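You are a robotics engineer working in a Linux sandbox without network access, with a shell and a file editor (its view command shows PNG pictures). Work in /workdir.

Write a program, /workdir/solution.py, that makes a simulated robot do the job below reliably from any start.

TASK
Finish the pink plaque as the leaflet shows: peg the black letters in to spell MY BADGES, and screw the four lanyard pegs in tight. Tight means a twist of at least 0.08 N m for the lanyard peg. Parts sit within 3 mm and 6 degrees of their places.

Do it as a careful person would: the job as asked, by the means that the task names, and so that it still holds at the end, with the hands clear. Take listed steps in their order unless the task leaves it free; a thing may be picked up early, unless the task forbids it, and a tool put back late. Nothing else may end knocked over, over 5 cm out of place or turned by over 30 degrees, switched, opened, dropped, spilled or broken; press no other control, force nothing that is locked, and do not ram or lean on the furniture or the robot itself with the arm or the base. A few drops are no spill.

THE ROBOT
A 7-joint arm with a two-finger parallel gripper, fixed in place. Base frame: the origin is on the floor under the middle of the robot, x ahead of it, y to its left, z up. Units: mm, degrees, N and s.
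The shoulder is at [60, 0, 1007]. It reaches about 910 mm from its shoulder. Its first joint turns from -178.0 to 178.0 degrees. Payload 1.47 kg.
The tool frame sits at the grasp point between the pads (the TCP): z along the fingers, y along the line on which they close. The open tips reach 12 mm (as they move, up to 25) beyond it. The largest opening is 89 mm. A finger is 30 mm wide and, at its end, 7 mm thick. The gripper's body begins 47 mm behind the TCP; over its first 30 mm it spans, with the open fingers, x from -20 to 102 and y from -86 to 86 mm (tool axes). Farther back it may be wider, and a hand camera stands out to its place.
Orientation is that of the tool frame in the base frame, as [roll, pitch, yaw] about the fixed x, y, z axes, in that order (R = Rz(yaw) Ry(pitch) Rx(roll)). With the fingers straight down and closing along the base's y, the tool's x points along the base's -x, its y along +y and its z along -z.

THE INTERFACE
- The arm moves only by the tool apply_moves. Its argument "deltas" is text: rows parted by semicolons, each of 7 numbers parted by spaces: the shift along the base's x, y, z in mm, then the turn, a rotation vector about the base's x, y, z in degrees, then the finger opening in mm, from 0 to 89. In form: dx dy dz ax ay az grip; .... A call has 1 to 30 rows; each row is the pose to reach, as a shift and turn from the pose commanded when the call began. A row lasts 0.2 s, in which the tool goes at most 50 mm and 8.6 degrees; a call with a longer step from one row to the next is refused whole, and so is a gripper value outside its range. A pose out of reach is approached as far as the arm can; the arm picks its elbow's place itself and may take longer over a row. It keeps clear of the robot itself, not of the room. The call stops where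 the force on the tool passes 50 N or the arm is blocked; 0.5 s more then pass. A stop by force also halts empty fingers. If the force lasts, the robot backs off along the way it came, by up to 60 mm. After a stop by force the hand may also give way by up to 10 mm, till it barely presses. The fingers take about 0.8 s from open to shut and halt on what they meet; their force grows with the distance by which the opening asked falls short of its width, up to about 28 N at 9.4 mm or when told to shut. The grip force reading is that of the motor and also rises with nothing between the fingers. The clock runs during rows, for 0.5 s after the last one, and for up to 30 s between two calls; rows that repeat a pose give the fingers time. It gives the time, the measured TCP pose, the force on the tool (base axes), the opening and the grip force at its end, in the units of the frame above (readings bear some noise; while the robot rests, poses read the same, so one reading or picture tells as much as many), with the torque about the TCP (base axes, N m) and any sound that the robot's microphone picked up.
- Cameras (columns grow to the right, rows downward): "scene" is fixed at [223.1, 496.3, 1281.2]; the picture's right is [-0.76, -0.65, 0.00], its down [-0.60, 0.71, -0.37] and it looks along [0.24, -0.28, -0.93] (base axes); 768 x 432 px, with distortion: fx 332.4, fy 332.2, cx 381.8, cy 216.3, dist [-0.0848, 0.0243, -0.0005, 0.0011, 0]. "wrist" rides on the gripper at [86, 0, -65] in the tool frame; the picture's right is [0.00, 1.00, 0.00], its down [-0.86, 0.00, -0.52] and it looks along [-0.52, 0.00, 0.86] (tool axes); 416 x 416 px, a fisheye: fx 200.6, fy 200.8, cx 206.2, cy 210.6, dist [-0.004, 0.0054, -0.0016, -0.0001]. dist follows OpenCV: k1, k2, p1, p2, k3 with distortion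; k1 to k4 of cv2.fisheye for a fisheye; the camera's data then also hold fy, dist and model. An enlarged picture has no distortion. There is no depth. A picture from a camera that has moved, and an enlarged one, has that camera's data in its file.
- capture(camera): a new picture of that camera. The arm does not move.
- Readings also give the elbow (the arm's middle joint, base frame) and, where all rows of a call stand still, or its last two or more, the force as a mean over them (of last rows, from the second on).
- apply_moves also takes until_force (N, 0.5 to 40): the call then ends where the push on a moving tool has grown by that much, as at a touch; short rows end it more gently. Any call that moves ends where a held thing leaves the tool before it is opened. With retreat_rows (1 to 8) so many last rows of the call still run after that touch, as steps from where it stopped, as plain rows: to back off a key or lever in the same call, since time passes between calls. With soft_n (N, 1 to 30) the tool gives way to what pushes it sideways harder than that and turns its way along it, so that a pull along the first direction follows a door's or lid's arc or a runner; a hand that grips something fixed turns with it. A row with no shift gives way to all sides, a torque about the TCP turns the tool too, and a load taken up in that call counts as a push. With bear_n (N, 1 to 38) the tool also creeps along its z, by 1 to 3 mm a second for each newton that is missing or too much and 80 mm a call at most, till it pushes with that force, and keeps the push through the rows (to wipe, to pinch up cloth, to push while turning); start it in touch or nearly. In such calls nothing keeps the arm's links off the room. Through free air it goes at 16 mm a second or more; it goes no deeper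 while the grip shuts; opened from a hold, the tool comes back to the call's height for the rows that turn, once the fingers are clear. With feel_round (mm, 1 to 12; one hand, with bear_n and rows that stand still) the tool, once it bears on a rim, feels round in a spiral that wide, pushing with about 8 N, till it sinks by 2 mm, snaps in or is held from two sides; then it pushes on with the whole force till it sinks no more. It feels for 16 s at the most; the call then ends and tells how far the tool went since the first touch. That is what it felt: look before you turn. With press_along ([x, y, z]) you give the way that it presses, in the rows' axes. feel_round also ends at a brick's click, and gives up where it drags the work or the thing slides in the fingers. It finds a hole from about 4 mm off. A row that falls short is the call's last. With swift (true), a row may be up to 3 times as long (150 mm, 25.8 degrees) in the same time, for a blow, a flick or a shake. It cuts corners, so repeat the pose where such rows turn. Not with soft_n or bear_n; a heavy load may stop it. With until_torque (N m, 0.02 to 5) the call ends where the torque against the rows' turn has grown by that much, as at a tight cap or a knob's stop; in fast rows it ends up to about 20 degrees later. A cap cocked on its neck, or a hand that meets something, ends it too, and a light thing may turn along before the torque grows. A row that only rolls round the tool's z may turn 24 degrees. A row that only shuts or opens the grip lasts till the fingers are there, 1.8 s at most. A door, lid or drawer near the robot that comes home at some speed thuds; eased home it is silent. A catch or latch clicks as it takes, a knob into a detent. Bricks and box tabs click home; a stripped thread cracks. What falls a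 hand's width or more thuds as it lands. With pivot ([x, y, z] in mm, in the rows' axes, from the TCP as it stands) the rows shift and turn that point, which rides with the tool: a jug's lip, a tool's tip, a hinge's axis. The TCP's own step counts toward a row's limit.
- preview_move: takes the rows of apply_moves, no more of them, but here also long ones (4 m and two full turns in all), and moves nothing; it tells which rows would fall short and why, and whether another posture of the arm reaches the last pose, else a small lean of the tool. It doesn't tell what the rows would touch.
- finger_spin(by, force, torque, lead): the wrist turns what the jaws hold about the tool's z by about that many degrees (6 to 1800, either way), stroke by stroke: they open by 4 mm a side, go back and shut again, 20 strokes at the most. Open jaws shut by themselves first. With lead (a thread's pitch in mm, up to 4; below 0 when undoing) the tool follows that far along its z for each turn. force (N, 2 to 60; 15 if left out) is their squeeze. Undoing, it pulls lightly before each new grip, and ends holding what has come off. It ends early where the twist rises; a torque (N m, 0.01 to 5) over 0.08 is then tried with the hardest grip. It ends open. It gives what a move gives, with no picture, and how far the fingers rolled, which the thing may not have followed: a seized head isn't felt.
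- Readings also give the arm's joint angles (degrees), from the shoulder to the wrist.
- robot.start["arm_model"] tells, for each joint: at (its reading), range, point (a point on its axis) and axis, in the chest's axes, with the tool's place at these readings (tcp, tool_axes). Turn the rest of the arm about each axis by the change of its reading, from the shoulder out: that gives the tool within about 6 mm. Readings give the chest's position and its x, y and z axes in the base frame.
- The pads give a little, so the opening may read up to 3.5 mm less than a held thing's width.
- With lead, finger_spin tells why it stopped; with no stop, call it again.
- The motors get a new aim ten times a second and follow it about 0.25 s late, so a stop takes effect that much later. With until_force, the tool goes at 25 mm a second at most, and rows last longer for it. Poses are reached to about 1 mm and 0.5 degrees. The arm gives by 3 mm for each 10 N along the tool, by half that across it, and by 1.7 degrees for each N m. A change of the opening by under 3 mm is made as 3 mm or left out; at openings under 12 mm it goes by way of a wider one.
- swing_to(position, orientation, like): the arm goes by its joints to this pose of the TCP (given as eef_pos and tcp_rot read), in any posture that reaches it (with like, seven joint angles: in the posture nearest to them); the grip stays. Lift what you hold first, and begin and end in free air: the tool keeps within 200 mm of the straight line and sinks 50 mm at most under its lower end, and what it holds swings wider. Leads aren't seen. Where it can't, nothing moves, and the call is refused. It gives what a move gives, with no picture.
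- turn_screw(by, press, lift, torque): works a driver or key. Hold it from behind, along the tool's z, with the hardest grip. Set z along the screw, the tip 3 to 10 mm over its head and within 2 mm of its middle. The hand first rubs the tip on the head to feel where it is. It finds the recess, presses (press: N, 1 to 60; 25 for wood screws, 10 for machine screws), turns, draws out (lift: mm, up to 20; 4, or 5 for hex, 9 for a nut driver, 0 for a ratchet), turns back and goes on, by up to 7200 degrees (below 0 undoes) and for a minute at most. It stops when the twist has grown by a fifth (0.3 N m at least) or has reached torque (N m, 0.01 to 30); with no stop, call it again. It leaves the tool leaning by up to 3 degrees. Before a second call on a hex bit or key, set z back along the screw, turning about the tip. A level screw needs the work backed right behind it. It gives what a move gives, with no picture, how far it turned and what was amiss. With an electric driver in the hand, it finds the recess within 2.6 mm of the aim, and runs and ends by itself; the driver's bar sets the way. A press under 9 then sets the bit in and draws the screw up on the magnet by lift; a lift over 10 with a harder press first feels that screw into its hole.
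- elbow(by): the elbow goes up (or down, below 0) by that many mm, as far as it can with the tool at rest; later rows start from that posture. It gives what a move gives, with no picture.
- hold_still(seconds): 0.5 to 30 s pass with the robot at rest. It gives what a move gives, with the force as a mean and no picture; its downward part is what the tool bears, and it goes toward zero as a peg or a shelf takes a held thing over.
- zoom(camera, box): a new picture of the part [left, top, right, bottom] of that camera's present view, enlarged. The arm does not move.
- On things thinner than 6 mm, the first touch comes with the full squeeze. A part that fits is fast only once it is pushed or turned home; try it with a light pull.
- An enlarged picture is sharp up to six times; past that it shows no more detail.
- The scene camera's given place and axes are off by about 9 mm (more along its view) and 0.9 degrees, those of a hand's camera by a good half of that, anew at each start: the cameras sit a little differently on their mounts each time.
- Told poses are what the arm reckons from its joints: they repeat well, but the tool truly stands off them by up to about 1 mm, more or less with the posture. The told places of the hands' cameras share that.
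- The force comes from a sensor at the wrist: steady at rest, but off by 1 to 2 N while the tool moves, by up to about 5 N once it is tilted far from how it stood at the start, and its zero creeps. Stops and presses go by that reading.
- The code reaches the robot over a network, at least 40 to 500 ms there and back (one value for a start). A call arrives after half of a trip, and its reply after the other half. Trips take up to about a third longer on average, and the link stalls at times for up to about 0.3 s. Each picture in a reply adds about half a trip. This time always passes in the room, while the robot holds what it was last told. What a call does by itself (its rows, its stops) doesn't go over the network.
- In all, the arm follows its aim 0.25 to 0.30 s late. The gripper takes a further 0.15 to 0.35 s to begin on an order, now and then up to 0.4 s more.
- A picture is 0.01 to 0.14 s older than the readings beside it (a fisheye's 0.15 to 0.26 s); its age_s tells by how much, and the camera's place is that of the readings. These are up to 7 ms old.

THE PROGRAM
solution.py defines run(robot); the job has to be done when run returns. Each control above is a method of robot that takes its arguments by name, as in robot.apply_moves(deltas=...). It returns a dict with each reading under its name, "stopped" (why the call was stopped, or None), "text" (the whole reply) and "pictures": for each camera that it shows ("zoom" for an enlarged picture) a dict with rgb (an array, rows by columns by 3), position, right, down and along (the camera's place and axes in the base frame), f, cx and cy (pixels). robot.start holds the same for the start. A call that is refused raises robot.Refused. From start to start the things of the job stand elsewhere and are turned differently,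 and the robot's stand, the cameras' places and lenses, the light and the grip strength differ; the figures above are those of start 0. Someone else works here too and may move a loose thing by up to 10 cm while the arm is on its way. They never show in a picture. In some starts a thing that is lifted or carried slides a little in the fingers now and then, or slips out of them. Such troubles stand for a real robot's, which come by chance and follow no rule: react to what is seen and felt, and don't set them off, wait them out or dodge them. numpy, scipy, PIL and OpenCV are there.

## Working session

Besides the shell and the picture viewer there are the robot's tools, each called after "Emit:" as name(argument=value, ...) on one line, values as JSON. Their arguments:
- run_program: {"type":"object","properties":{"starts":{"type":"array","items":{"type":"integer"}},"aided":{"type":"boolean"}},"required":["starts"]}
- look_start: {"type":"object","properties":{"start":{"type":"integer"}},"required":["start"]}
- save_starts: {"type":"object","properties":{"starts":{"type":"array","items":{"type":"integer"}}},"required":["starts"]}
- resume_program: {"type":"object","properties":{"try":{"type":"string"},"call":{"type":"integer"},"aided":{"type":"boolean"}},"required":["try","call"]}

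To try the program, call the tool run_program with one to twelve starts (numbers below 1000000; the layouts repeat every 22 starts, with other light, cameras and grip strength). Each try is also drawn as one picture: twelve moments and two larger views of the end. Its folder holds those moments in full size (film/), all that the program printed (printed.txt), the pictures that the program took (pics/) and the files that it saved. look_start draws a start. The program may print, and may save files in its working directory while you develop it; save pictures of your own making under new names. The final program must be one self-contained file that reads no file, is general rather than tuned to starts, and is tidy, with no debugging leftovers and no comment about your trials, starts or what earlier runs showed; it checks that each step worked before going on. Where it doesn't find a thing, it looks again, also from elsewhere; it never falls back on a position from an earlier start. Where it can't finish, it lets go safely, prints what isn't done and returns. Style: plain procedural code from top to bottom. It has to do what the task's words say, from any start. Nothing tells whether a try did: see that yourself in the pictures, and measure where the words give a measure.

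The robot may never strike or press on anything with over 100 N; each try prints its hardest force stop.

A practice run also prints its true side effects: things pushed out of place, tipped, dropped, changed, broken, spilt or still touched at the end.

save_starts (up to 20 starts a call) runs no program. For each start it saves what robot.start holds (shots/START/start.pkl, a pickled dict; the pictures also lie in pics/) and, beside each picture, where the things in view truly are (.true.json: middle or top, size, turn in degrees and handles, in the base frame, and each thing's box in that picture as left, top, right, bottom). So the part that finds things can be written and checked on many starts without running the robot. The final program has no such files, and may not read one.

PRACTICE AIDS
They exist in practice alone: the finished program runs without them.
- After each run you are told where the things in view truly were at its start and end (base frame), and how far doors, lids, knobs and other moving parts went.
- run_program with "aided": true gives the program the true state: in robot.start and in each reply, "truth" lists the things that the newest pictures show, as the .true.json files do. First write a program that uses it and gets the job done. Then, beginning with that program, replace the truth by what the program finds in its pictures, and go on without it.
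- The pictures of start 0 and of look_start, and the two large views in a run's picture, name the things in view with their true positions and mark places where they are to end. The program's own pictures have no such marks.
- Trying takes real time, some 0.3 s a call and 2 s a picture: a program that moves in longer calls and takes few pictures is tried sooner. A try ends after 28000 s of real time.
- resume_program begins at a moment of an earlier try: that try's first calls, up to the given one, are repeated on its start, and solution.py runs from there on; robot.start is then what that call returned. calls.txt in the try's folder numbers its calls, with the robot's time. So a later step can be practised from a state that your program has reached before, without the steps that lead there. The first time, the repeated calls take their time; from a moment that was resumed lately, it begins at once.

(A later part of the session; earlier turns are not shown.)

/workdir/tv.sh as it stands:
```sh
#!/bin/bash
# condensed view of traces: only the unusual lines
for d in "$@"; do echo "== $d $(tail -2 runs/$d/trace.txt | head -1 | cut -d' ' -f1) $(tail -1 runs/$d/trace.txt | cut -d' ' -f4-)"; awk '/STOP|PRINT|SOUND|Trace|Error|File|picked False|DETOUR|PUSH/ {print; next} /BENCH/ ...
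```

Emit:
run_program(starts=[176,193,195,180,185,194,197,182,191,189,198,215], aided=true)

```text
start 176: the program ran to its end; ended at 1731 s after 868 calls; force stops 0; side effects: none; picture: runs/027_start176/film.png
truly, at the start (base frame, mm): pink badge plaque middle [587.0, 401.0, 750.0], turned -46.0 degrees; thick letter m middle [422.0, 363.0, 758.0], turned -51.0 degrees; thick letter y middle [440.0, 261.0, 752.0], turned 162.0 degrees; thick letter b middle [308.0, 590.0, 747.0], turned -47.0 degrees; thick letter a middle [844.0, 203.0, 749.0], turned 117.0 degrees; thick letter d middle [576.0, 209.0, 758.0], turned -38.0 degrees; thick letter g middle [266.0, 437.0, 753.0], turned -135.0 degrees; thick letter e middle [364.0, 315.0, 750.0], turned -9.0 degrees; thick letter s middle [371.0, 414.0, 758.0], turned -31.0 degrees; lanyard peg middle [642.0, 50.0, 751.0], turned -96.0 degrees; lanyard peg middle [576.0, 77.0, 751.0], turned -117.0 degrees; lanyard peg middle [705.0, -13.0, 751.0], turned -111.0 degrees; lanyard peg middle [752.0, 17.0, 751.0], turned -132.0 degrees; drying strip middle [447.0, 337.0, 748.0], turned -45.0 degrees
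truly, at the end (base frame, mm): pink badge plaque middle [584.0, 401.0, 750.0], turned -46.0 degrees; thick letter m middle [475.0, 550.0, 761.0], turned -46.0 degrees; thick letter y middle [514.0, 509.0, 761.0], turned -46.0 degrees; thick letter b middle [564.0, 459.0, 761.0], turned -46.0 degrees; thick letter a middle [600.0, 421.0, 761.0], turned -46.0 degrees; thick letter d middle [636.0, 384.0, 761.0], turned -46.0 degrees; thick letter g middle [671.0, 349.0, 761.0], turned -46.0 degrees; thick letter e middle [705.0, 314.0, 761.0], turned -46.0 degrees; thick letter s middle [736.0, 282.0, 761.0], turned -46.0 degrees; lanyard peg middle [516.0, 411.0, 776.0], turned -68.0 degrees; lanyard peg middle [669.0, 253.0, 776.0], turned -160.0 degrees; lanyard peg middle [439.0, 490.0, 776.0], turned -142.0 degrees; lanyard peg middle [592.0, 332.0, 776.0], turned -41.0 degrees; drying strip middle [447.0, 337.0, 748.0], turned -45.0 degrees; plaque leaflet middle [807.0, 520.0, 873.0], turned -55.0 degrees
truly, parts that move: red gift box right inner wall turns from 90 (shut) to 0 (open) degrees: 0 at the start, 0 to 0 on the way, 0 at the end; red gift box right front ear turns from 90 (shut) to 0 (open) degrees: -0 at the start, -0 to -0 on the way, -0 at the end; red gift box right outer wall turns from 90 (shut) to 0 (open) degrees: 0 at the start, 0 to 0 on the way, 0 at the end; red gift box right wall top turns from 90 (shut) to 0 (open) degrees: 0 at the start, 0 to 0 on the way, 0 at the end
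Setback in seat_part: it slipped out of the fingers.
All letters are in and all pegs are tight.

start 193: the program ran to its end; ended at 1766 s after 853 calls; force stops 0; side effects: none; picture: runs/027_start193/film.png
truly, at the start (base frame, mm): pink badge plaque middle [572.0, 353.0, 750.0], turned -42.0 degrees; thick letter m middle [288.0, 320.0, 750.0], turned -152.0 degrees; thick letter y middle [546.0, 59.0, 749.0], turned -49.0 degrees; thick letter b middle [318.0, 397.0, 758.0], turned -57.0 degrees; thick letter a middle [589.0, 13.0, 749.0], turned -126.0 degrees; thick letter d middle [576.0, 138.0, 758.0], turned -38.0 degrees; thick letter g middle [173.0, 533.0, 750.0], turned 129.0 degrees; thick letter e middle [445.0, 171.0, 750.0], turned -133.0 degrees; thick letter s middle [336.0, 591.0, 750.0], turned 173.0 degrees; lanyard peg middle [674.0, 5.0, 772.0], turned -45.0 degrees; lanyard peg middle [659.0, -40.0, 751.0], turned -46.0 degrees; lanyard peg middle [728.0, -70.0, 751.0], turned -71.0 degrees; lanyard peg middle [797.0, 125.0, 751.0], turned -113.0 degrees; drying strip middle [447.0, 267.0, 748.0], turned -45.0 degrees
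truly, at the end (base frame, mm): pink badge plaque middle [572.0, 351.0, 750.0], turned -42.0 degrees; thick letter m middle [453.0, 493.0, 761.0], turned -42.0 degrees; thick letter y middle [494.0, 455.0, 761.0], turned -42.0 degrees; thick letter b middle [548.0, 408.0, 761.0], turned -41.0 degrees; thick letter a middle [586.0, 373.0, 761.0], turned -42.0 degrees; thick letter d middle [625.0, 339.0, 761.0], turned -42.0 degrees; thick letter g middle [662.0, 306.0, 761.0], turned -42.0 degrees; thick letter e middle [698.0, 273.0, 761.0], turned -42.0 degrees; thick letter s middle [732.0, 243.0, 761.0], turned -41.0 degrees; lanyard peg middle [421.0, 430.0, 776.0], turned -42.0 degrees; lanyard peg middle [667.0, 210.0, 776.0], turned 156.0 degrees; lanyard peg middle [585.0, 283.0, 776.0], turned 137.0 degrees; lanyard peg middle [503.0, 356.0, 776.0], turned -17.0 degrees; drying strip middle [448.0, 267.0, 748.0], turned -45.0 degrees; plaque leaflet middle [841.0, 398.0, 873.0], turned -49.0 degrees
truly, parts that move: red gift box right inner wall turns from 90 (shut) to 0 (open) degrees: 0 at the start, 0 to 0 on the way, 0 at the end; red gift box right wall top turns from 90 (shut) to 0 (open) degrees: 0 at the start, 0 to 0 on the way, 0 at the end; red gift box right front ear turns from 90 (shut) to 0 (open) degrees: -0 at the start, -0 to -0 on the way, -0 at the end; red gift box right outer wall turns from 90 (shut) to 0 (open) degrees: 0 at the start, 0 to 0 on the way, 0 at the end
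Setback in seat_part: it slipped out of the fingers.
All letters are in and all pegs are tight.

start 195: the program ran to its end; ended at 1680 s after 878 calls; force stops 0; side effects: none; picture: runs/027_start195/film.png
truly, at the start (base frame, mm): pink badge plaque middle [397.0, 449.0, 750.0], turned -46.0 degrees; thick letter m middle [198.0, 350.0, 750.0], turned 147.0 degrees; thick letter y middle [301.0, 235.0, 749.0], turned 127.0 degrees; thick letter b middle [118.0, 528.0, 758.0], turned -56.0 degrees; thick letter a middle [432.0, 220.0, 758.0], turned -57.0 degrees; thick letter d middle [378.0, 273.0, 758.0], turned -37.0 degrees; thick letter g middle [22.0, 601.0, 753.0], turned -124.0 degrees; thick letter e middle [251.0, 295.0, 750.0], turned -120.0 degrees; thick letter s middle [87.0, 457.0, 750.0], turned 129.0 degrees; lanyard peg middle [734.0, 280.0, 751.0], turned 56.0 degrees; lanyard peg middle [438.0, 79.0, 751.0], turned -167.0 degrees; lanyard peg middle [553.0, 18.0, 750.0], turned -48.0 degrees; lanyard peg middle [377.0, 167.0, 751.0], turned -116.0 degrees; drying strip middle [249.0, 400.0, 748.0], turned -44.0 degrees; little name plaque middle [75.0, 747.0, 749.0], turned 39.0 degrees; plaque leaflet middle [525.0, 667.0, 873.0], turned -39.0 degrees
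truly, at the end (base frame, mm): pink badge plaque middle [396.0, 445.0, 750.0], turned -46.0 degrees; thick letter m middle [288.0, 595.0, 761.0], turned -46.0 degrees; thick letter y middle [327.0, 554.0, 761.0], turned -46.0 degrees; thick letter b middle [376.0, 503.0, 761.0], turned -46.0 degrees; thick letter a middle [412.0, 466.0, 761.0], turned -46.0 degrees; thick letter d middle [448.0, 429.0, 761.0], turned -46.0 degrees; thick letter g middle [483.0, 393.0, 761.0], turned -45.0 degrees; thick letter e middle [517.0, 359.0, 761.0], turned -46.0 degrees; thick letter s middle [548.0, 326.0, 761.0], turned -46.0 degrees; lanyard peg middle [328.0, 455.0, 776.0], turned -42.0 degrees; lanyard peg middle [482.0, 298.0, 776.0], turned -152.0 degrees; lanyard peg middle [405.0, 376.0, 776.0], turned -48.0 degrees; lanyard peg middle [251.0, 534.0, 776.0], turned 120.0 degrees; drying strip middle [232.0, 382.0, 748.0], turned -42.0 degrees; plaque leaflet middle [525.0, 667.0, 873.0], turned -39.0 degrees
truly, parts that move: red gift box right inner wall turns from 90 (shut) to 0 (open) degrees: 0 at the start, 0 to 0 on the way, 0 at the end; red gift box right wall top turns from 90 (shut) to 0 (open) degrees: 0 at the start, 0 to 0 on the way, 0 at the end; red gift box right outer wall turns from 90 (shut) to 0 (open) degrees: 0 at the start, 0 to 0 on the way, 0 at the end; red gift box right front ear turns from 90 (shut) to 0 (open) degrees: -0 at the start, -0 to -0 on the way, -0 at the end
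Setback in seat_part: it is not where it was.
Setback in seat_part: it slipped out of the fingers.
All letters are in and all pegs are tight.

start 180: the program ran to its end; ended at 1627 s after 867 calls; force stops 0; side effects: none; picture: runs/027_start180/film.png
truly, at the start (base frame, mm): pink badge plaque middle [506.0, 277.0, 750.0], turned -42.0 degrees; thick letter m middle [351.0, 221.0, 758.0], turned -51.0 degrees; thick letter y middle [455.0, 118.0, 758.0], turned -55.0 degrees; thick letter b middle [247.0, 326.0, 758.0], turned -57.0 degrees; thick letter a middle [791.0, 67.0, 749.0], turned 64.0 degrees; thick letter d middle [505.0, 68.0, 758.0], turned -38.0 degrees; thick letter g middle [114.0, 455.0, 750.0], turned -63.0 degrees; thick letter e middle [349.0, 126.0, 750.0], turned 40.0 degrees; thick letter s middle [253.0, 232.0, 749.0], turned -89.0 degrees; lanyard peg middle [703.0, -82.0, 751.0], turned 78.0 degrees; lanyard peg middle [397.0, 65.0, 751.0], turned 63.0 degrees; lanyard peg middle [456.0, -9.0, 751.0], turned -134.0 degrees; lanyard peg middle [524.0, -57.0, 751.0], turned 76.0 degrees; drying strip middle [377.0, 196.0, 748.0], turned -45.0 degrees; drying block middle [639.0, -66.0, 748.0], turned -45.0 degrees
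truly, at the end (base frame, mm): pink badge plaque middle [501.0, 278.0, 750.0], turned -43.0 degrees; thick letter m middle [385.0, 422.0, 761.0], turned -43.0 degrees; thick letter y middle [425.0, 384.0, 761.0], turned -43.0 degrees; thick letter b middle [478.0, 335.0, 761.0], turned -43.0 degrees; thick letter a middle [516.0, 300.0, 761.0], turned -43.0 degrees; thick letter d middle [554.0, 265.0, 761.0], turned -43.0 degrees; thick letter g middle [591.0, 231.0, 761.0], turned -43.0 degrees; thick letter e middle [626.0, 198.0, 761.0], turned -43.0 degrees; thick letter s middle [659.0, 168.0, 761.0], turned -43.0 degrees; lanyard peg middle [513.0, 210.0, 776.0], turned 40.0 degrees; lanyard peg middle [432.0, 285.0, 776.0], turned 58.0 degrees; lanyard peg middle [352.0, 360.0, 776.0], turned 50.0 degrees; lanyard peg middle [594.0, 135.0, 776.0], turned 164.0 degrees; drying strip middle [377.0, 196.0, 748.0], turned -45.0 degrees; plaque leaflet middle [659.0, 467.0, 873.0], turned -53.0 degrees
truly, parts that move: red gift box right front ear turns from 90 (shut) to 0 (open) degrees: -0 at the start, -0 to -0 on the way, -0 at the end; red gift box right inner wall turns from 90 (shut) to 0 (open) degrees: 0 at the start, 0 to 0 on the way, 0 at the end; red gift box right wall top turns from 90 (shut) to 0 (open) degrees: 0 at the start, 0 to 0 on the way, 0 at the end; red gift box right back ear turns from 90 (shut) to 0 (open) degrees: 0 at the start, 0 to 0 on the way, 0 at the end
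Setback in seat_part: it slipped out of the fingers.
All letters are in and all pegs are tight.

start 185: the program ran to its end; ended at 1692 s after 827 calls; force stops 0; side effects: none; picture: runs/027_start185/film.png
truly, at the start (base frame, mm): pink badge plaque middle [505.0, 274.0, 750.0], turned -46.0 degrees; thick letter m middle [351.0, 221.0, 758.0], turned -51.0 degrees; thick letter y middle [455.0, 118.0, 758.0], turned -55.0 degrees; thick letter b middle [127.0, 442.0, 747.0], turned -86.0 degrees; thick letter a middle [558.0, 15.0, 758.0], turned -58.0 degrees; thick letter d middle [505.0, 68.0, 758.0], turned -38.0 degrees; thick letter g middle [315.0, 571.0, 750.0], turned 101.0 degrees; thick letter e middle [393.0, 75.0, 750.0], turned 23.0 degrees; thick letter s middle [306.0, 170.0, 750.0], turned 52.0 degrees; lanyard peg middle [786.0, 78.0, 751.0], turned -97.0 degrees; lanyard peg middle [633.0, -132.0, 751.0], turned -51.0 degrees; lanyard peg middle [542.0, -98.0, 751.0], turned -168.0 degrees; lanyard peg middle [467.0, -11.0, 751.0], turned -68.0 degrees; drying strip middle [377.0, 196.0, 748.0], turned -45.0 degrees; plaque leaflet middle [642.0, 491.0, 873.0], turned -29.0 degrees
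truly, at the end (base frame, mm): pink badge plaque middle [506.0, 274.0, 750.0], turned -46.0 degrees; thick letter m middle [397.0, 423.0, 761.0], turned -46.0 degrees; thick letter y middle [436.0, 383.0, 761.0], turned -45.0 degrees; thick letter b middle [486.0, 331.0, 761.0], turned -46.0 degrees; thick letter a middle [522.0, 294.0, 761.0], turned -46.0 degrees; thick letter d middle [558.0, 257.0, 761.0], turned -46.0 degrees; thick letter g middle [592.0, 222.0, 761.0], turned -46.0 degrees; thick letter e middle [626.0, 186.0, 761.0], turned -46.0 degrees; thick letter s middle [658.0, 155.0, 761.0], turned -46.0 degrees; lanyard peg middle [437.0, 284.0, 776.0], turned 6.0 degrees; lanyard peg middle [514.0, 205.0, 776.0], turned 42.0 degrees; lanyard peg middle [591.0, 126.0, 776.0], turned -127.0 degrees; lanyard peg middle [361.0, 363.0, 776.0], turned 149.0 degrees; drying strip middle [364.0, 183.0, 748.0], turned -43.0 degrees; plaque leaflet middle [642.0, 491.0, 873.0], turned -29.0 degrees
truly, parts that move: red gift box right inner wall turns from 90 (shut) to 0 (open) degrees: 0 at the start, 0 to 0 on the way, 0 at the end; red gift box right wall top turns from 90 (shut) to 0 (open) degrees: 0 at the start, 0 to 0 on the way, 0 at the end; red gift box right outer wall turns from 90 (shut) to 0 (open) degrees: 0 at the start, 0 to 0 on the way, 0 at the end; red gift box right front ear turns from 90 (shut) to 0 (open) degrees: -0 at the start, -0 to -0 on the way, -0 at the end; red gift box right back ear turns from 90 (shut) to 0 (open) degrees: 0 at the start, 0 to 0 on the way, 0 at the end
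Setback in seat_part: it slipped out of the fingers.
All letters are in and all pegs are tight.

start 194: the program ran to its end; ended at 3159 s after 1765 calls; force stops 0; side effects: plaque peg4 on the floor; picture: runs/027_start194/film.png
truly, at the start (base frame, mm): pink badge plaque middle [403.0, 388.0, 750.0], turned -47.0 degrees; thick letter m middle [201.0, 261.0, 750.0], turned 35.0 degrees; thick letter y middle [354.0, 226.0, 758.0], turned -54.0 degrees; thick letter b middle [173.0, 603.0, 747.0], turned -140.0 degrees; thick letter a middle [428.0, 53.0, 749.0], turned 58.0 degrees; thick letter d middle [357.0, 115.0, 748.0], turned -41.0 degrees; thick letter g middle [105.0, 397.0, 752.0], turned 115.0 degrees; thick letter e middle [261.0, 199.0, 750.0], turned -147.0 degrees; thick letter s middle [198.0, 378.0, 758.0], turned -30.0 degrees; lanyard peg middle [568.0, -37.0, 751.0], turned 71.0 degrees; lanyard peg middle [492.0, -49.0, 751.0], turned -65.0 degrees; lanyard peg middle [691.0, 101.0, 751.0], turned -48.0 degrees; lanyard peg middle [721.0, 196.0, 751.0], turned -58.0 degrees; drying block middle [541.0, 58.0, 748.0], turned -43.0 degrees; drying strip middle [276.0, 302.0, 748.0], turned -44.0 degrees
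truly, at the end (base frame, mm): pink badge plaque middle [401.0, 386.0, 750.0], turned -46.0 degrees; thick letter m middle [293.0, 537.0, 761.0], turned -46.0 degrees; thick letter y middle [332.0, 496.0, 761.0], turned -46.0 degrees; thick letter b middle [381.0, 444.0, 761.0], turned -46.0 degrees; thick letter a middle [417.0, 407.0, 761.0], turned -46.0 degrees; thick letter d middle [453.0, 370.0, 761.0], turned -46.0 degrees; thick letter g middle [488.0, 334.0, 761.0], turned -46.0 degrees; thick letter e middle [521.0, 299.0, 761.0], turned -46.0 degrees; thick letter s middle [552.0, 267.0, 761.0], turned -46.0 degrees; lanyard peg middle [333.0, 397.0, 776.0], turned 166.0 degrees; lanyard peg middle [409.0, 318.0, 776.0], turned -88.0 degrees; lanyard peg middle [256.0, 476.0, 776.0], turned 33.0 degrees; drying strip middle [264.0, 290.0, 748.0], turned -44.0 degrees; plaque leaflet middle [594.0, 548.0, 873.0], turned -49.0 degrees; drying block middle [541.0, 58.0, 748.0], turned -43.0 degrees
truly, parts that move: red gift box right inner wall turns from 90 (shut) to 0 (open) degrees: 0 at the start, 0 to 0 on the way, 0 at the end; red gift box right wall top turns from 90 (shut) to 0 (open) degrees: 0 at the start, 0 to 0 on the way, 0 at the end; red gift box right outer wall turns from 90 (shut) to 0 (open) degrees: 0 at the start, 0 to 0 on the way, 0 at the end; red gift box right back ear turns from 90 (shut) to 0 (open) degrees: 0 at the start, 0 to 0 on the way, 0 at the end; red gift box right front ear turns from 90 (shut) to 0 (open) degrees: -0 at the start, -0 to -0 on the way, -0 at the end; red gift box right lid wing turns from 90 (shut) to 0 (open) degrees: 0 at the start, 0 to 0 on the way, 0 at the end
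Setback in seat_part: it slipped out of the fingers.
Setback in seat_part: it slipped out of the fingers.
Setback in seat_part: the lanyard peg was not found.
Setback in seat_part: the lanyard peg was not found.
Setback in seat_part: the lanyard peg was not found.
Setback in seat_part: the lanyard peg was not found.
Setback in seat_part: the lanyard peg was not found.
Setback in seat_part: the lanyard peg was not found.
Setback in seat_part: the lanyard peg was not found.
Setback in seat_part: the lanyard peg was not found.
Setback in seat_part: the lanyard peg was not found.
Not done: lanyard peg

start 197: the program ran to its end; ended at 2093 s after 1039 calls; force stops 0; side effects: none; picture: runs/027_start197/film.png
truly, at the start (base frame, mm): pink badge plaque middle [506.0, 465.0, 750.0], turned -44.0 degrees; thick letter m middle [445.0, 173.0, 750.0], turned -117.0 degrees; thick letter y middle [461.0, 308.0, 758.0], turned -55.0 degrees; thick letter b middle [115.0, 520.0, 747.0], turned -109.0 degrees; thick letter a middle [728.0, 239.0, 749.0], turned -153.0 degrees; thick letter d middle [511.0, 257.0, 758.0], turned -38.0 degrees; thick letter g middle [164.0, 459.0, 750.0], turned 65.0 degrees; thick letter e middle [522.0, 106.0, 750.0], turned 69.0 degrees; thick letter s middle [272.0, 371.0, 750.0], turned -98.0 degrees; lanyard peg middle [731.0, 112.0, 751.0], turned 63.0 degrees; lanyard peg middle [628.0, 148.0, 751.0], turned 103.0 degrees; lanyard peg middle [707.0, 49.0, 751.0], turned -27.0 degrees; lanyard peg middle [549.0, 19.0, 749.0], turned -109.0 degrees; little name plaque middle [181.0, 712.0, 749.0], turned 39.0 degrees; drying strip middle [384.0, 386.0, 748.0], turned -45.0 degrees; red gift box right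 inner wall middle [40.0, 745.0, 741.0], turned to 0.0 degrees (shut 90.0, open 0.0)
truly, at the end (base frame, mm): pink badge plaque middle [505.0, 464.0, 750.0], turned -44.0 degrees; thick letter m middle [392.0, 611.0, 761.0], turned -44.0 degrees; thick letter y middle [432.0, 571.0, 761.0], turned -44.0 degrees; thick letter b middle [484.0, 522.0, 761.0], turned -45.0 degrees; thick letter a middle [520.0, 486.0, 761.0], turned -44.0 degrees; thick letter d middle [558.0, 449.0, 761.0], turned -44.0 degrees; thick letter g middle [593.0, 415.0, 761.0], turned -44.0 degrees; thick letter e middle [629.0, 381.0, 761.0], turned -44.0 degrees; thick letter s middle [660.0, 349.0, 761.0], turned -45.0 degrees; lanyard peg middle [358.0, 549.0, 776.0], turned 150.0 degrees; lanyard peg middle [515.0, 396.0, 776.0], turned -69.0 degrees; lanyard peg middle [437.0, 472.0, 776.0], turned -40.0 degrees; lanyard peg middle [594.0, 319.0, 776.0], turned 117.0 degrees; drying strip middle [372.0, 375.0, 748.0], turned -48.0 degrees; plaque leaflet middle [677.0, 609.0, 873.0], turned -50.0 degrees
truly, parts that move: red gift box right inner wall turns from 90 (shut) to 0 (open) degrees: 0 at the start, 0 to 0 on the way, 0 at the end; red gift box right wall top turns from 90 (shut) to 0 (open) degrees: 0 at the start, 0 to 0 on the way, 0 at the end; red gift box right outer wall turns from 90 (shut) to 0 (open) degrees: 0 at the start, 0 to 0 on the way, 0 at the end; red gift box right back ear turns from 90 (shut) to 0 (open) degrees: 0 at the start, 0 to 0 on the way, 0 at the end
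Setback in seat_part: it slipped out of the fingers.
Setback in seat_part: it is not where it was.
All letters are in and all pegs are tight.

start 182: the program ran to its end; ended at 1572 s after 793 calls; force stops 0; side effects: none; picture: runs/027_start182/film.png
truly, at the start (base frame, mm): pink badge plaque middle [517.0, 344.0, 750.0], turned -49.0 degrees; thick letter m middle [351.0, 292.0, 758.0], turned -51.0 degrees; thick letter y middle [455.0, 189.0, 758.0], turned -55.0 degrees; thick letter b middle [208.0, 547.0, 747.0], turned -151.0 degrees; thick letter a middle [558.0, 86.0, 758.0], turned -58.0 degrees; thick letter d middle [505.0, 138.0, 758.0], turned -38.0 degrees; thick letter g middle [108.0, 523.0, 750.0], turned 13.0 degrees; thick letter e middle [273.0, 268.0, 750.0], turned 72.0 degrees; thick letter s middle [216.0, 356.0, 751.0], turned 37.0 degrees; lanyard peg middle [807.0, 163.0, 751.0], turned -18.0 degrees; lanyard peg middle [390.0, 132.0, 751.0], turned -101.0 degrees; lanyard peg middle [708.0, 91.0, 751.0], turned 78.0 degrees; lanyard peg middle [530.0, 19.0, 751.0], turned 64.0 degrees; drying strip middle [377.0, 267.0, 748.0], turned -45.0 degrees; little name plaque middle [181.0, 641.0, 749.0], turned 39.0 degrees
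truly, at the end (base frame, mm): pink badge plaque middle [514.0, 343.0, 750.0], turned -49.0 degrees; thick letter m middle [414.0, 499.0, 761.0], turned -49.0 degrees; thick letter y middle [450.0, 456.0, 761.0], turned -49.0 degrees; thick letter b middle [497.0, 402.0, 761.0], turned -50.0 degrees; thick letter a middle [531.0, 363.0, 761.0], turned -49.0 degrees; thick letter d middle [565.0, 324.0, 761.0], turned -49.0 degrees; thick letter g middle [598.0, 287.0, 761.0], turned -50.0 degrees; thick letter e middle [630.0, 250.0, 761.0], turned -49.0 degrees; thick letter s middle [659.0, 216.0, 761.0], turned -49.0 degrees; lanyard peg middle [591.0, 191.0, 776.0], turned 141.0 degrees; lanyard peg middle [374.0, 441.0, 776.0], turned 165.0 degrees; lanyard peg middle [446.0, 357.0, 776.0], turned -21.0 degrees; lanyard peg middle [518.0, 274.0, 776.0], turned 2.0 degrees; drying strip middle [377.0, 267.0, 748.0], turned -45.0 degrees; plaque leaflet middle [724.0, 512.0, 873.0], turned -38.0 degrees
truly, parts that move: red gift box right inner wall turns from 90 (shut) to 0 (open) degrees: 0 at the start, 0 to 0 on the way, 0 at the end; red gift box right wall top turns from 90 (shut) to 0 (open) degrees: 0 at the start, 0 to 0 on the way, 0 at the end; red gift box right front ear turns from 90 (shut) to 0 (open) degrees: -0 at the start, -0 to -0 on the way, -0 at the end
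Setback in seat_part: it slipped out of the fingers.
All letters are in and all pegs are tight.

start 191: the program ran to its end; ended at 1913 s after 985 calls; force stops 0; side effects: none; picture: runs/027_start191/film.png
truly, at the start (base frame, mm): pink badge plaque middle [555.0, 459.0, 750.0], turned -50.0 degrees; thick letter m middle [294.0, 390.0, 750.0], turned 116.0 degrees; thick letter y middle [467.0, 192.0, 748.0], turned -160.0 degrees; thick letter b middle [374.0, 318.0, 747.0], turned 40.0 degrees; thick letter a middle [593.0, 192.0, 758.0], turned -58.0 degrees; thick letter d middle [769.0, 161.0, 748.0], turned -103.0 degrees; thick letter g middle [269.0, 689.0, 750.0], turned 72.0 degrees; thick letter e middle [437.0, 347.0, 758.0], turned -34.0 degrees; thick letter s middle [136.0, 578.0, 750.0], turned 110.0 degrees; lanyard peg middle [568.0, 76.0, 751.0], turned -129.0 degrees; lanyard peg middle [732.0, 78.0, 751.0], turned 78.0 degrees; lanyard peg middle [419.0, 243.0, 751.0], turned -122.0 degrees; lanyard peg middle [650.0, 46.0, 751.0], turned 176.0 degrees; drying strip middle [412.0, 373.0, 748.0], turned -45.0 degrees
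truly, at the end (base frame, mm): pink badge plaque middle [552.0, 459.0, 750.0], turned -50.0 degrees; thick letter m middle [455.0, 616.0, 761.0], turned -50.0 degrees; thick letter y middle [491.0, 573.0, 761.0], turned -50.0 degrees; thick letter b middle [537.0, 518.0, 761.0], turned -50.0 degrees; thick letter a middle [570.0, 478.0, 761.0], turned -50.0 degrees; thick letter d middle [603.0, 438.0, 761.0], turned -50.0 degrees; thick letter g middle [635.0, 400.0, 761.0], turned -50.0 degrees; thick letter e middle [666.0, 363.0, 761.0], turned -50.0 degrees; thick letter s middle [695.0, 329.0, 761.0], turned -50.0 degrees; lanyard peg middle [626.0, 305.0, 776.0], turned 85.0 degrees; lanyard peg middle [556.0, 390.0, 776.0], turned -40.0 degrees; lanyard peg middle [414.0, 558.0, 776.0], turned 153.0 degrees; lanyard peg middle [485.0, 474.0, 776.0], turned -28.0 degrees; drying strip middle [402.0, 363.0, 748.0], turned -48.0 degrees; plaque leaflet middle [806.0, 533.0, 873.0], turned -40.0 degrees
truly, parts that move: red gift box right inner wall turns from 90 (shut) to 0 (open) degrees: 0 at the start, 0 to 0 on the way, 0 at the end; red gift box right wall top turns from 90 (shut) to 0 (open) degrees: 0 at the start, 0 to 0 on the way, 0 at the end; red gift box right back ear turns from 90 (shut) to 0 (open) degrees: 0 at the start, 0 to 0 on the way, 0 at the end
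Setback in seat_part: it is not where it was.
Setback in seat_part: it is not where it was.
Setback in seat_part: it slipped out of the fingers.
All letters are in and all pegs are tight.

start 189: the program ran to its end; ended at 1569 s after 749 calls; force stops 0; side effects: none; picture: runs/027_start189/film.png
truly, at the start (base frame, mm): pink badge plaque middle [410.0, 465.0, 750.0], turned -41.0 degrees; thick letter m middle [316.0, 327.0, 758.0], turned -51.0 degrees; thick letter y middle [455.0, 57.0, 748.0], turned -140.0 degrees; thick letter b middle [212.0, 432.0, 758.0], turned -57.0 degrees; thick letter a middle [522.0, 121.0, 758.0], turned -58.0 degrees; thick letter d middle [702.0, 260.0, 748.0], turned 31.0 degrees; thick letter g middle [84.0, 580.0, 750.0], turned -106.0 degrees; thick letter e middle [366.0, 277.0, 758.0], turned -34.0 degrees; thick letter s middle [236.0, 322.0, 750.0], turned -135.0 degrees; lanyard peg middle [626.0, 127.0, 751.0], turned 136.0 degrees; lanyard peg middle [590.0, 169.0, 751.0], turned 137.0 degrees; lanyard peg middle [641.0, -35.0, 750.0], turned -51.0 degrees; lanyard peg middle [689.0, 94.0, 751.0], turned 58.0 degrees; drying strip middle [342.0, 302.0, 748.0], turned -45.0 degrees; plaque leaflet middle [754.0, 457.0, 873.0], turned -38.0 degrees; drying block middle [603.0, 40.0, 748.0], turned -45.0 degrees
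truly, at the end (base frame, mm): pink badge plaque middle [408.0, 463.0, 750.0], turned -41.0 degrees; thick letter m middle [287.0, 604.0, 761.0], turned -41.0 degrees; thick letter y middle [330.0, 567.0, 761.0], turned -41.0 degrees; thick letter b middle [384.0, 519.0, 761.0], turned -41.0 degrees; thick letter a middle [422.0, 485.0, 761.0], turned -41.0 degrees; thick letter d middle [462.0, 452.0, 761.0], turned -41.0 degrees; thick letter g middle [499.0, 419.0, 761.0], turned -41.0 degrees; thick letter e middle [536.0, 387.0, 761.0], turned -41.0 degrees; thick letter s middle [570.0, 358.0, 761.0], turned -41.0 degrees; lanyard peg middle [505.0, 323.0, 776.0], turned 105.0 degrees; lanyard peg middle [256.0, 540.0, 776.0], turned 168.0 degrees; lanyard peg middle [422.0, 396.0, 776.0], turned -54.0 degrees; lanyard peg middle [339.0, 468.0, 776.0], turned -44.0 degrees; drying strip middle [342.0, 302.0, 748.0], turned -45.0 degrees; little name plaque middle [146.0, 677.0, 749.0], turned 39.0 degrees
truly, parts that move: red gift box right front ear turns from 90 (shut) to 0 (open) degrees: -0 at the start, -0 to -0 on the way, -0 at the end; red gift box right wall top turns from 90 (shut) to 0 (open) degrees: 0 at the start, 0 to 0 on the way, 0 at the end; red gift box right outer wall turns from 90 (shut) to 0 (open) degrees: 0 at the start, 0 to 0 on the way, 0 at the end; red gift box right inner wall turns from 90 (shut) to 0 (open) degrees: 0 at the start, 0 to 0 on the way, 0 at the end; red gift box right lid wing turns from 90 (shut) to 0 (open) degrees: 0 at the start, 0 to 0 on the way, 0 at the end
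Setback in seat_part: it slipped out of the fingers.
All letters are in and all pegs are tight.

start 198: the program ran to its end; ended at 1921 s after 1035 calls; force stops 0; side effects: none; picture: runs/027_start198/film.png
truly, at the start (base frame, mm): pink badge plaque middle [587.0, 401.0, 750.0], turned -46.0 degrees; thick letter m middle [422.0, 363.0, 758.0], turned -51.0 degrees; thick letter y middle [440.0, 261.0, 752.0], turned 162.0 degrees; thick letter b middle [308.0, 590.0, 747.0], turned -47.0 degrees; thick letter a middle [844.0, 203.0, 749.0], turned 117.0 degrees; thick letter d middle [576.0, 209.0, 758.0], turned -38.0 degrees; thick letter g middle [266.0, 437.0, 753.0], turned -135.0 degrees; thick letter e middle [364.0, 315.0, 750.0], turned -9.0 degrees; thick letter s middle [371.0, 414.0, 758.0], turned -31.0 degrees; lanyard peg middle [642.0, 50.0, 751.0], turned -96.0 degrees; lanyard peg middle [576.0, 77.0, 751.0], turned -117.0 degrees; lanyard peg middle [705.0, -13.0, 751.0], turned -111.0 degrees; lanyard peg middle [752.0, 17.0, 751.0], turned -132.0 degrees; drying strip middle [447.0, 337.0, 748.0], turned -45.0 degrees
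truly, at the end (base frame, mm): pink badge plaque middle [582.0, 404.0, 750.0], turned -46.0 degrees; thick letter m middle [472.0, 553.0, 761.0], turned -46.0 degrees; thick letter y middle [512.0, 513.0, 761.0], turned -45.0 degrees; thick letter b middle [562.0, 462.0, 761.0], turned -45.0 degrees; thick letter a middle [598.0, 425.0, 761.0], turned -46.0 degrees; thick letter d middle [634.0, 387.0, 761.0], turned -46.0 degrees; thick letter g middle [669.0, 352.0, 761.0], turned -46.0 degrees; thick letter e middle [703.0, 317.0, 761.0], turned -46.0 degrees; thick letter s middle [734.0, 285.0, 761.0], turned -46.0 degrees; lanyard peg middle [437.0, 493.0, 776.0], turned 120.0 degrees; lanyard peg middle [590.0, 335.0, 776.0], turned 136.0 degrees; lanyard peg middle [513.0, 414.0, 776.0], turned -141.0 degrees; lanyard peg middle [667.0, 256.0, 776.0], turned -85.0 degrees; drying strip middle [430.0, 319.0, 748.0], turned -46.0 degrees; plaque leaflet middle [807.0, 520.0, 873.0], turned -55.0 degrees
truly, parts that move: red gift box right inner wall turns from 90 (shut) to 0 (open) degrees: 0 at the start, 0 to 0 on the way, 0 at the end; red gift box right wall top turns from 90 (shut) to 0 (open) degrees: 0 at the start, 0 to 0 on the way, 0 at the end; red gift box right front ear turns from 90 (shut) to 0 (open) degrees: -0 at the start, -0 to -0 on the way, -0 at the end
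Setback in seat_part: it is not where it was.
Setback in seat_part: it slipped out of the fingers.
Setback in seat_part: it is not where it was.
All letters are in and all pegs are tight.

start 215: the program ran to its end; ended at 1771 s after 886 calls; force stops 0; side effects: none; picture: runs/027_start215/film.png
truly, at the start (base frame, mm): pink badge plaque middle [572.0, 353.0, 750.0], turned -42.0 degrees; thick letter m middle [288.0, 320.0, 750.0], turned -152.0 degrees; thick letter y middle [546.0, 59.0, 749.0], turned -49.0 degrees; thick letter b middle [318.0, 397.0, 758.0], turned -57.0 degrees; thick letter a middle [589.0, 13.0, 749.0], turned -126.0 degrees; thick letter d middle [576.0, 138.0, 758.0], turned -38.0 degrees; thick letter g middle [173.0, 533.0, 750.0], turned 129.0 degrees; thick letter e middle [445.0, 171.0, 750.0], turned -133.0 degrees; thick letter s middle [336.0, 591.0, 750.0], turned 173.0 degrees; lanyard peg middle [674.0, 5.0, 772.0], turned -45.0 degrees; lanyard peg middle [659.0, -40.0, 751.0], turned -46.0 degrees; lanyard peg middle [728.0, -70.0, 751.0], turned -71.0 degrees; lanyard peg middle [797.0, 125.0, 751.0], turned -113.0 degrees; drying strip middle [447.0, 267.0, 748.0], turned -45.0 degrees; drying block middle [709.0, 5.0, 748.0], turned -45.0 degrees
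truly, at the end (base frame, mm): pink badge plaque middle [569.0, 349.0, 750.0], turned -42.0 degrees; thick letter m middle [451.0, 492.0, 761.0], turned -42.0 degrees; thick letter y middle [493.0, 454.0, 761.0], turned -42.0 degrees; thick letter b middle [545.0, 407.0, 761.0], turned -42.0 degrees; thick letter a middle [584.0, 371.0, 761.0], turned -43.0 degrees; thick letter d middle [622.0, 336.0, 761.0], turned -43.0 degrees; thick letter g middle [659.0, 303.0, 761.0], turned -42.0 degrees; thick letter e middle [694.0, 270.0, 761.0], turned -42.0 degrees; thick letter s middle [728.0, 240.0, 761.0], turned -42.0 degrees; lanyard peg middle [419.0, 430.0, 776.0], turned 157.0 degrees; lanyard peg middle [662.0, 207.0, 776.0], turned 117.0 degrees; lanyard peg middle [581.0, 281.0, 776.0], turned 129.0 degrees; lanyard peg middle [500.0, 356.0, 776.0], turned -22.0 degrees; drying strip middle [433.0, 253.0, 748.0], turned -45.0 degrees; plaque leaflet middle [841.0, 398.0, 873.0], turned -49.0 degrees
truly, parts that move: red gift box right front ear turns from 90 (shut) to 0 (open) degrees: -0 at the start, -0 to -0 on the way, -0 at the end; red gift box right inner wall turns from 90 (shut) to 0 (open) degrees: 0 at the start, 0 to 0 on the way, 0 at the end; red gift box right wall top turns from 90 (shut) to 0 (open) degrees: 0 at the start, 0 to 0 on the way, 0 at the end; red gift box right outer wall turns from 90 (shut) to 0 (open) degrees: 0 at the start, 0 to 0 on the way, 0 at the end
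Setback in seat_part: it slipped out of the fingers.
All letters are in and all pegs are tight.
```

```bash
cd /workdir && ls && cat build.sh && cat runs/027_*/stops.txt | head -40; ./tv.sh 027_start194 | tail -60
```

```text
__pycache__
an1.py
an2.py
an3.py
an4.py
an5.py
an6.py
an7.py
an8.py
before.txt
build.sh
core.py
dbg.py
ed.py
exp
fit_a.pkl
fit_b.pkl
fit_d.pkl
fit_e.pkl
fit_g.pkl
fit_m.pkl
fit_s.pkl
fit_y.pkl
layouts.txt
lib0.py
m.py
mont.py
near.py
o1.txt
o2.txt
old
p.py
pics
pts.pkl
runs
shots
show.py
showm.py
solution.py
src
start0
t1.py
t10.py
t11.py
t12.py
t13.py
t14.py
t15.py
t16.py
t17.py
t18.py
t19.py
t2.py
t20.py
t21.py
t22.py
t23.py
t24.py
t25.py
t26.py
t27.py
t28.py
t29.py
t3.py
t30.py
t31.py
t32.py
t33.py
t34.py
t4.py
t5.py
t6.py
t7.py
t8.py
t9.py
tr.py
tv.sh
v
#!/bin/bash
# usage: build.sh runfile
cd /workdir; cat src/[a-y]_*.py "$@" > solution.py; python3 -m py_compile solution.py && wc -l solution.py
== 027_start194 [3159s real 5082 MB 567
[48s #8 c28]   STOP in feel_height short by [0.5, -0.3, 8.1] F [0.0, -0.2, 0.1]
[414s #59 c220] MOVE D DETOUR at [358.0, 116.0, 747.0] tilt 13.0 cost 1.9 w 54.3 theta 45.0 pitch 0.0 roll 0.0 q [23.0, 2.0, 0.0, 151.0, -11.0, 38.0, -61.0]
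[464s #65 c247] SURVEY 4 A*B*DEGM*SY*llll  [402.8, 388.1, 760.0]
[743s #104 c395] PRINT INJECT channel 60.0 gap 33.0
[747s #104 c397] PRINT Setback in seat_part: it slipped out of the fingers.
[1187s #125 c520] MOVE lanyard peg DETOUR at [728.0, 202.0, 752.0] tilt 84.0 cost 1.1 w 25.9 theta -90.0 pitch 90.0 roll 0.0 q [16.0, 56.0, 0.0, 66.0, 4.0, 52.0, -31
[1226s #127 c538] PRINT Setback in seat_part: it slipped out of the fingers.
[1228s #127 c539]   SOUND heard: thud, thud, thud
[1245s #131 c549] SURVEY 4 A*B*D*E*G*M*S*Y*ll*l*  [401.0, 386.5, 759.8]
[1256s #132 c554] MOVE lanyard peg None PUSH
[1261s #133 c556] PUSH [330.8, 332.6, 751.6] None
[1261s #133 c556] PUSH widening [-8.6, -90.9, 10.5] ([-54.4, -104.5, 37.3], [-14.5, -14.9, 0.0])
[1351s #147 c607] SURVEY 14 A*B*D*E*G*M*S*Y*ll*l*  [400.6, 387.0, 759.7]
[1351s #147 c607] BENCH A*B*D*E*G*M*S*Y*ll*l* 
[1389s #148 c613] MOVE lanyard peg DETOUR at [331.0, 333.0, 753.0] tilt 84.0 cost 6.0 w 50.0 theta 90.0 pitch -90.0 roll 84.0 q [54.0, 13.0, 0.0, 138.0, -12.0, 31.0,
[1444s #154 c641] SURVEY 4 A*B*D*E*G*M*S*Y*ll*l*  [401.1, 386.8, 759.7]
[1721s #177 c740] SURVEY 14 A*B*D*E*G*M*S*Y*l*l*l*  [401.1, 386.9, 759.6]
[1721s #177 c740] BENCH A*B*D*E*G*M*S*Y*l*l*l* 
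[1721s #177 c740] PRINT Setback in seat_part: the lanyard peg was not found.
[1766s #181 c749] SURVEY 4 A*B*D*E*G*M*S*Y*l*l*l*  [401.1, 386.9, 759.6]
[1858s #196 c803] SURVEY 14 A*B*D*E*G*M*S*Y*l*l*l*  [401.0, 386.8, 759.6]
[1858s #196 c803] BENCH A*B*D*E*G*M*S*Y*l*l*l* 
[1858s #196 c803] PRINT Setback in seat_part: the lanyard peg was not found.
[1898s #200 c812] SURVEY 4 A*B*D*E*G*M*S*Y*l*l*l*  [401.0, 386.8, 759.6]
[1995s #215 c866] SURVEY 14 A*B*D*E*G*M*S*Y*l*l*l*  [401.1, 386.8, 759.6]
[1995s #215 c866] BENCH A*B*D*E*G*M*S*Y*l*l*l* 
[1995s #215 c866] PRINT Setback in seat_part: the lanyard peg was not found.
[2092s #229 c909] SURVEY 14 A*B*D*E*G*M*S*Y*l*l*l*  [400.9, 386.8, 759.6]
[2092s #229 c909] BENCH A*B*D*E*G*M*S*Y*l*l*l* 
[2208s #244 c962] SURVEY 14 A*B*D*E*G*M*S*Y*l*l*l*  [400.8, 386.8, 759.6]
[2208s #244 c962] BENCH A*B*D*E*G*M*S*Y*l*l*l* 
[2208s #244 c962] PRINT Setback in seat_part: the lanyard peg was not found.
[2252s #248 c971] SURVEY 4 A*B*D*E*G*M*S*Y*l*l*l*  [400.7, 386.8, 759.6]
[2345s #263 c1022] SURVEY 14 A*B*D*E*G*M*S*Y*l*l*l*  [400.7, 386.7, 759.6]
[2345s #263 c1022] BENCH A*B*D*E*G*M*S*Y*l*l*l* 
[2345s #263 c1022] PRINT Setback in seat_part: the lanyard peg was not found.
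[2387s #267 c1031] SURVEY 4 A*B*D*E*G*M*S*Y*l*l*l*  [400.7, 386.8, 759.6]
[2477s #282 c1084] SURVEY 14 A*B*D*E*G*M*S*Y*l*l*l*  [400.8, 386.7, 759.6]
[2477s #282 c1084] BENCH A*B*D*E*G*M*S*Y*l*l*l* 
[2477s #282 c1084] PRINT Setback in seat_part: the lanyard peg was not found.
[2575s #296 c1125] SURVEY 14 A*B*D*E*G*M*S*Y*l*l*l*  [400.9, 386.7, 759.6]
[2575s #296 c1125] BENCH A*B*D*E*G*M*S*Y*l*l*l* 
[2630s #300 c1141] SURVEY 4 A*B*D*E*G*M*S*Y*l*l*l*  [401.1, 386.9, 759.6]
[2716s #315 c1191] SURVEY 14 A*B*D*E*G*M*S*Y*l*l*l*  [400.9, 386.9, 759.6]
[2716s #315 c1191] BENCH A*B*D*E*G*M*S*Y*l*l*l* 
[2716s #315 c1191] PRINT Setback in seat_part: the lanyard peg was not found.
[2759s #319 c1200] SURVEY 4 A*B*D*E*G*M*S*Y*l*l*l*  [400.9, 386.9, 759.6]
[2847s #334 c1253] SURVEY 14 A*B*D*E*G*M*S*Y*l*l*l*  [400.9, 386.8, 759.6]
[2847s #334 c1253] BENCH A*B*D*E*G*M*S*Y*l*l*l* 
[2847s #334 c1253] PRINT Setback in seat_part: the lanyard peg was not found.
[2888s #338 c1262] SURVEY 4 A*B*D*E*G*M*S*Y*l*l*l*  [400.9, 386.8, 759.6]
[2978s #353 c1315] SURVEY 14 A*B*D*E*G*M*S*Y*l*l*l*  [400.8, 386.7, 759.6]
[2978s #353 c1315] BENCH A*B*D*E*G*M*S*Y*l*l*l* 
[2978s #353 c1315] PRINT Setback in seat_part: the lanyard peg was not found.
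[3071s #367 c1357] SURVEY 14 A*B*D*E*G*M*S*Y*l*l*l*  [400.9, 387.0, 759.6]
[3071s #367 c1357] BENCH A*B*D*E*G*M*S*Y*l*l*l* 
[3122s #371 c1373] SURVEY 4 A*B*D*E*G*M*S*Y*l*l*l*  [401.0, 386.8, 759.6]
[3150s #375 c1387] SURVEY 4 A*B*D*E*G*M*S*Y*l*l*l*  [401.0, 387.0, 759.6]
[3159s #375 c1390] PRINT Not done: lanyard peg
```

```bash
cd /workdir && grep -n "" runs/027_start194/trace.txt | awk -F'c' '{print}' | grep -E "c5(1[5-9]|2[0-9]|3[0-9]|40)\]" | cut -c1-260 | head -80; ls runs/027_start194 | head -30
```

```text
172:[1180s #124 c516]    fit l 0.97 d [-0.4, -1.3, 0.1] ang 0.2
173:[1180s #124 c516]   OK peg
174:[1187s #125 c520]    plaque [0.63, 0.29, 0.0] 0.0  1 0 doubt 3
175:[1187s #125 c520] MOVE lanyard peg DETOUR at [728.0, 202.0, 752.0] tilt 84.0 cost 1.1 w 25.9 theta -90.0 pitch 90.0 roll 0.0 q [16.0, 56.0, 0.0, 66.0, 4.0, 52.0, -31.0]
176:[1197s #126 c525]    fit l 0.96 d [-1.3, -0.4, -0.2] ang 0.8
177:[1205s #127 c526]    fit l 0.9 d [0.4, 0.2, 1.2] ang 0.6
178:[1215s #127 c531]   inward [357.0, 115.0, 64.0] [357.0, 115.0, 64.0]
179:[1215s #127 c531]   picked True w 25.7 of 25.9
180:[1226s #127 c538] PRINT Setback in seat_part: it slipped out of the fingers.
181:[1228s #127 c539]   SOUND heard: thud, thud, thud
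calls.txt
film
film.png
log.pkl
pics
printed.txt
solution.py
state1.pkl
state10.pkl
state11.pkl
state12.pkl
state13.pkl
state14.pkl
state15.pkl
state16.pkl
state17.pkl
state18.pkl
state19.pkl
state2.pkl
state20.pkl
state21.pkl
state22.pkl
state23.pkl
state24.pkl
state25.pkl
state26.pkl
state27.pkl
state28.pkl
state3.pkl
state4.pkl
```

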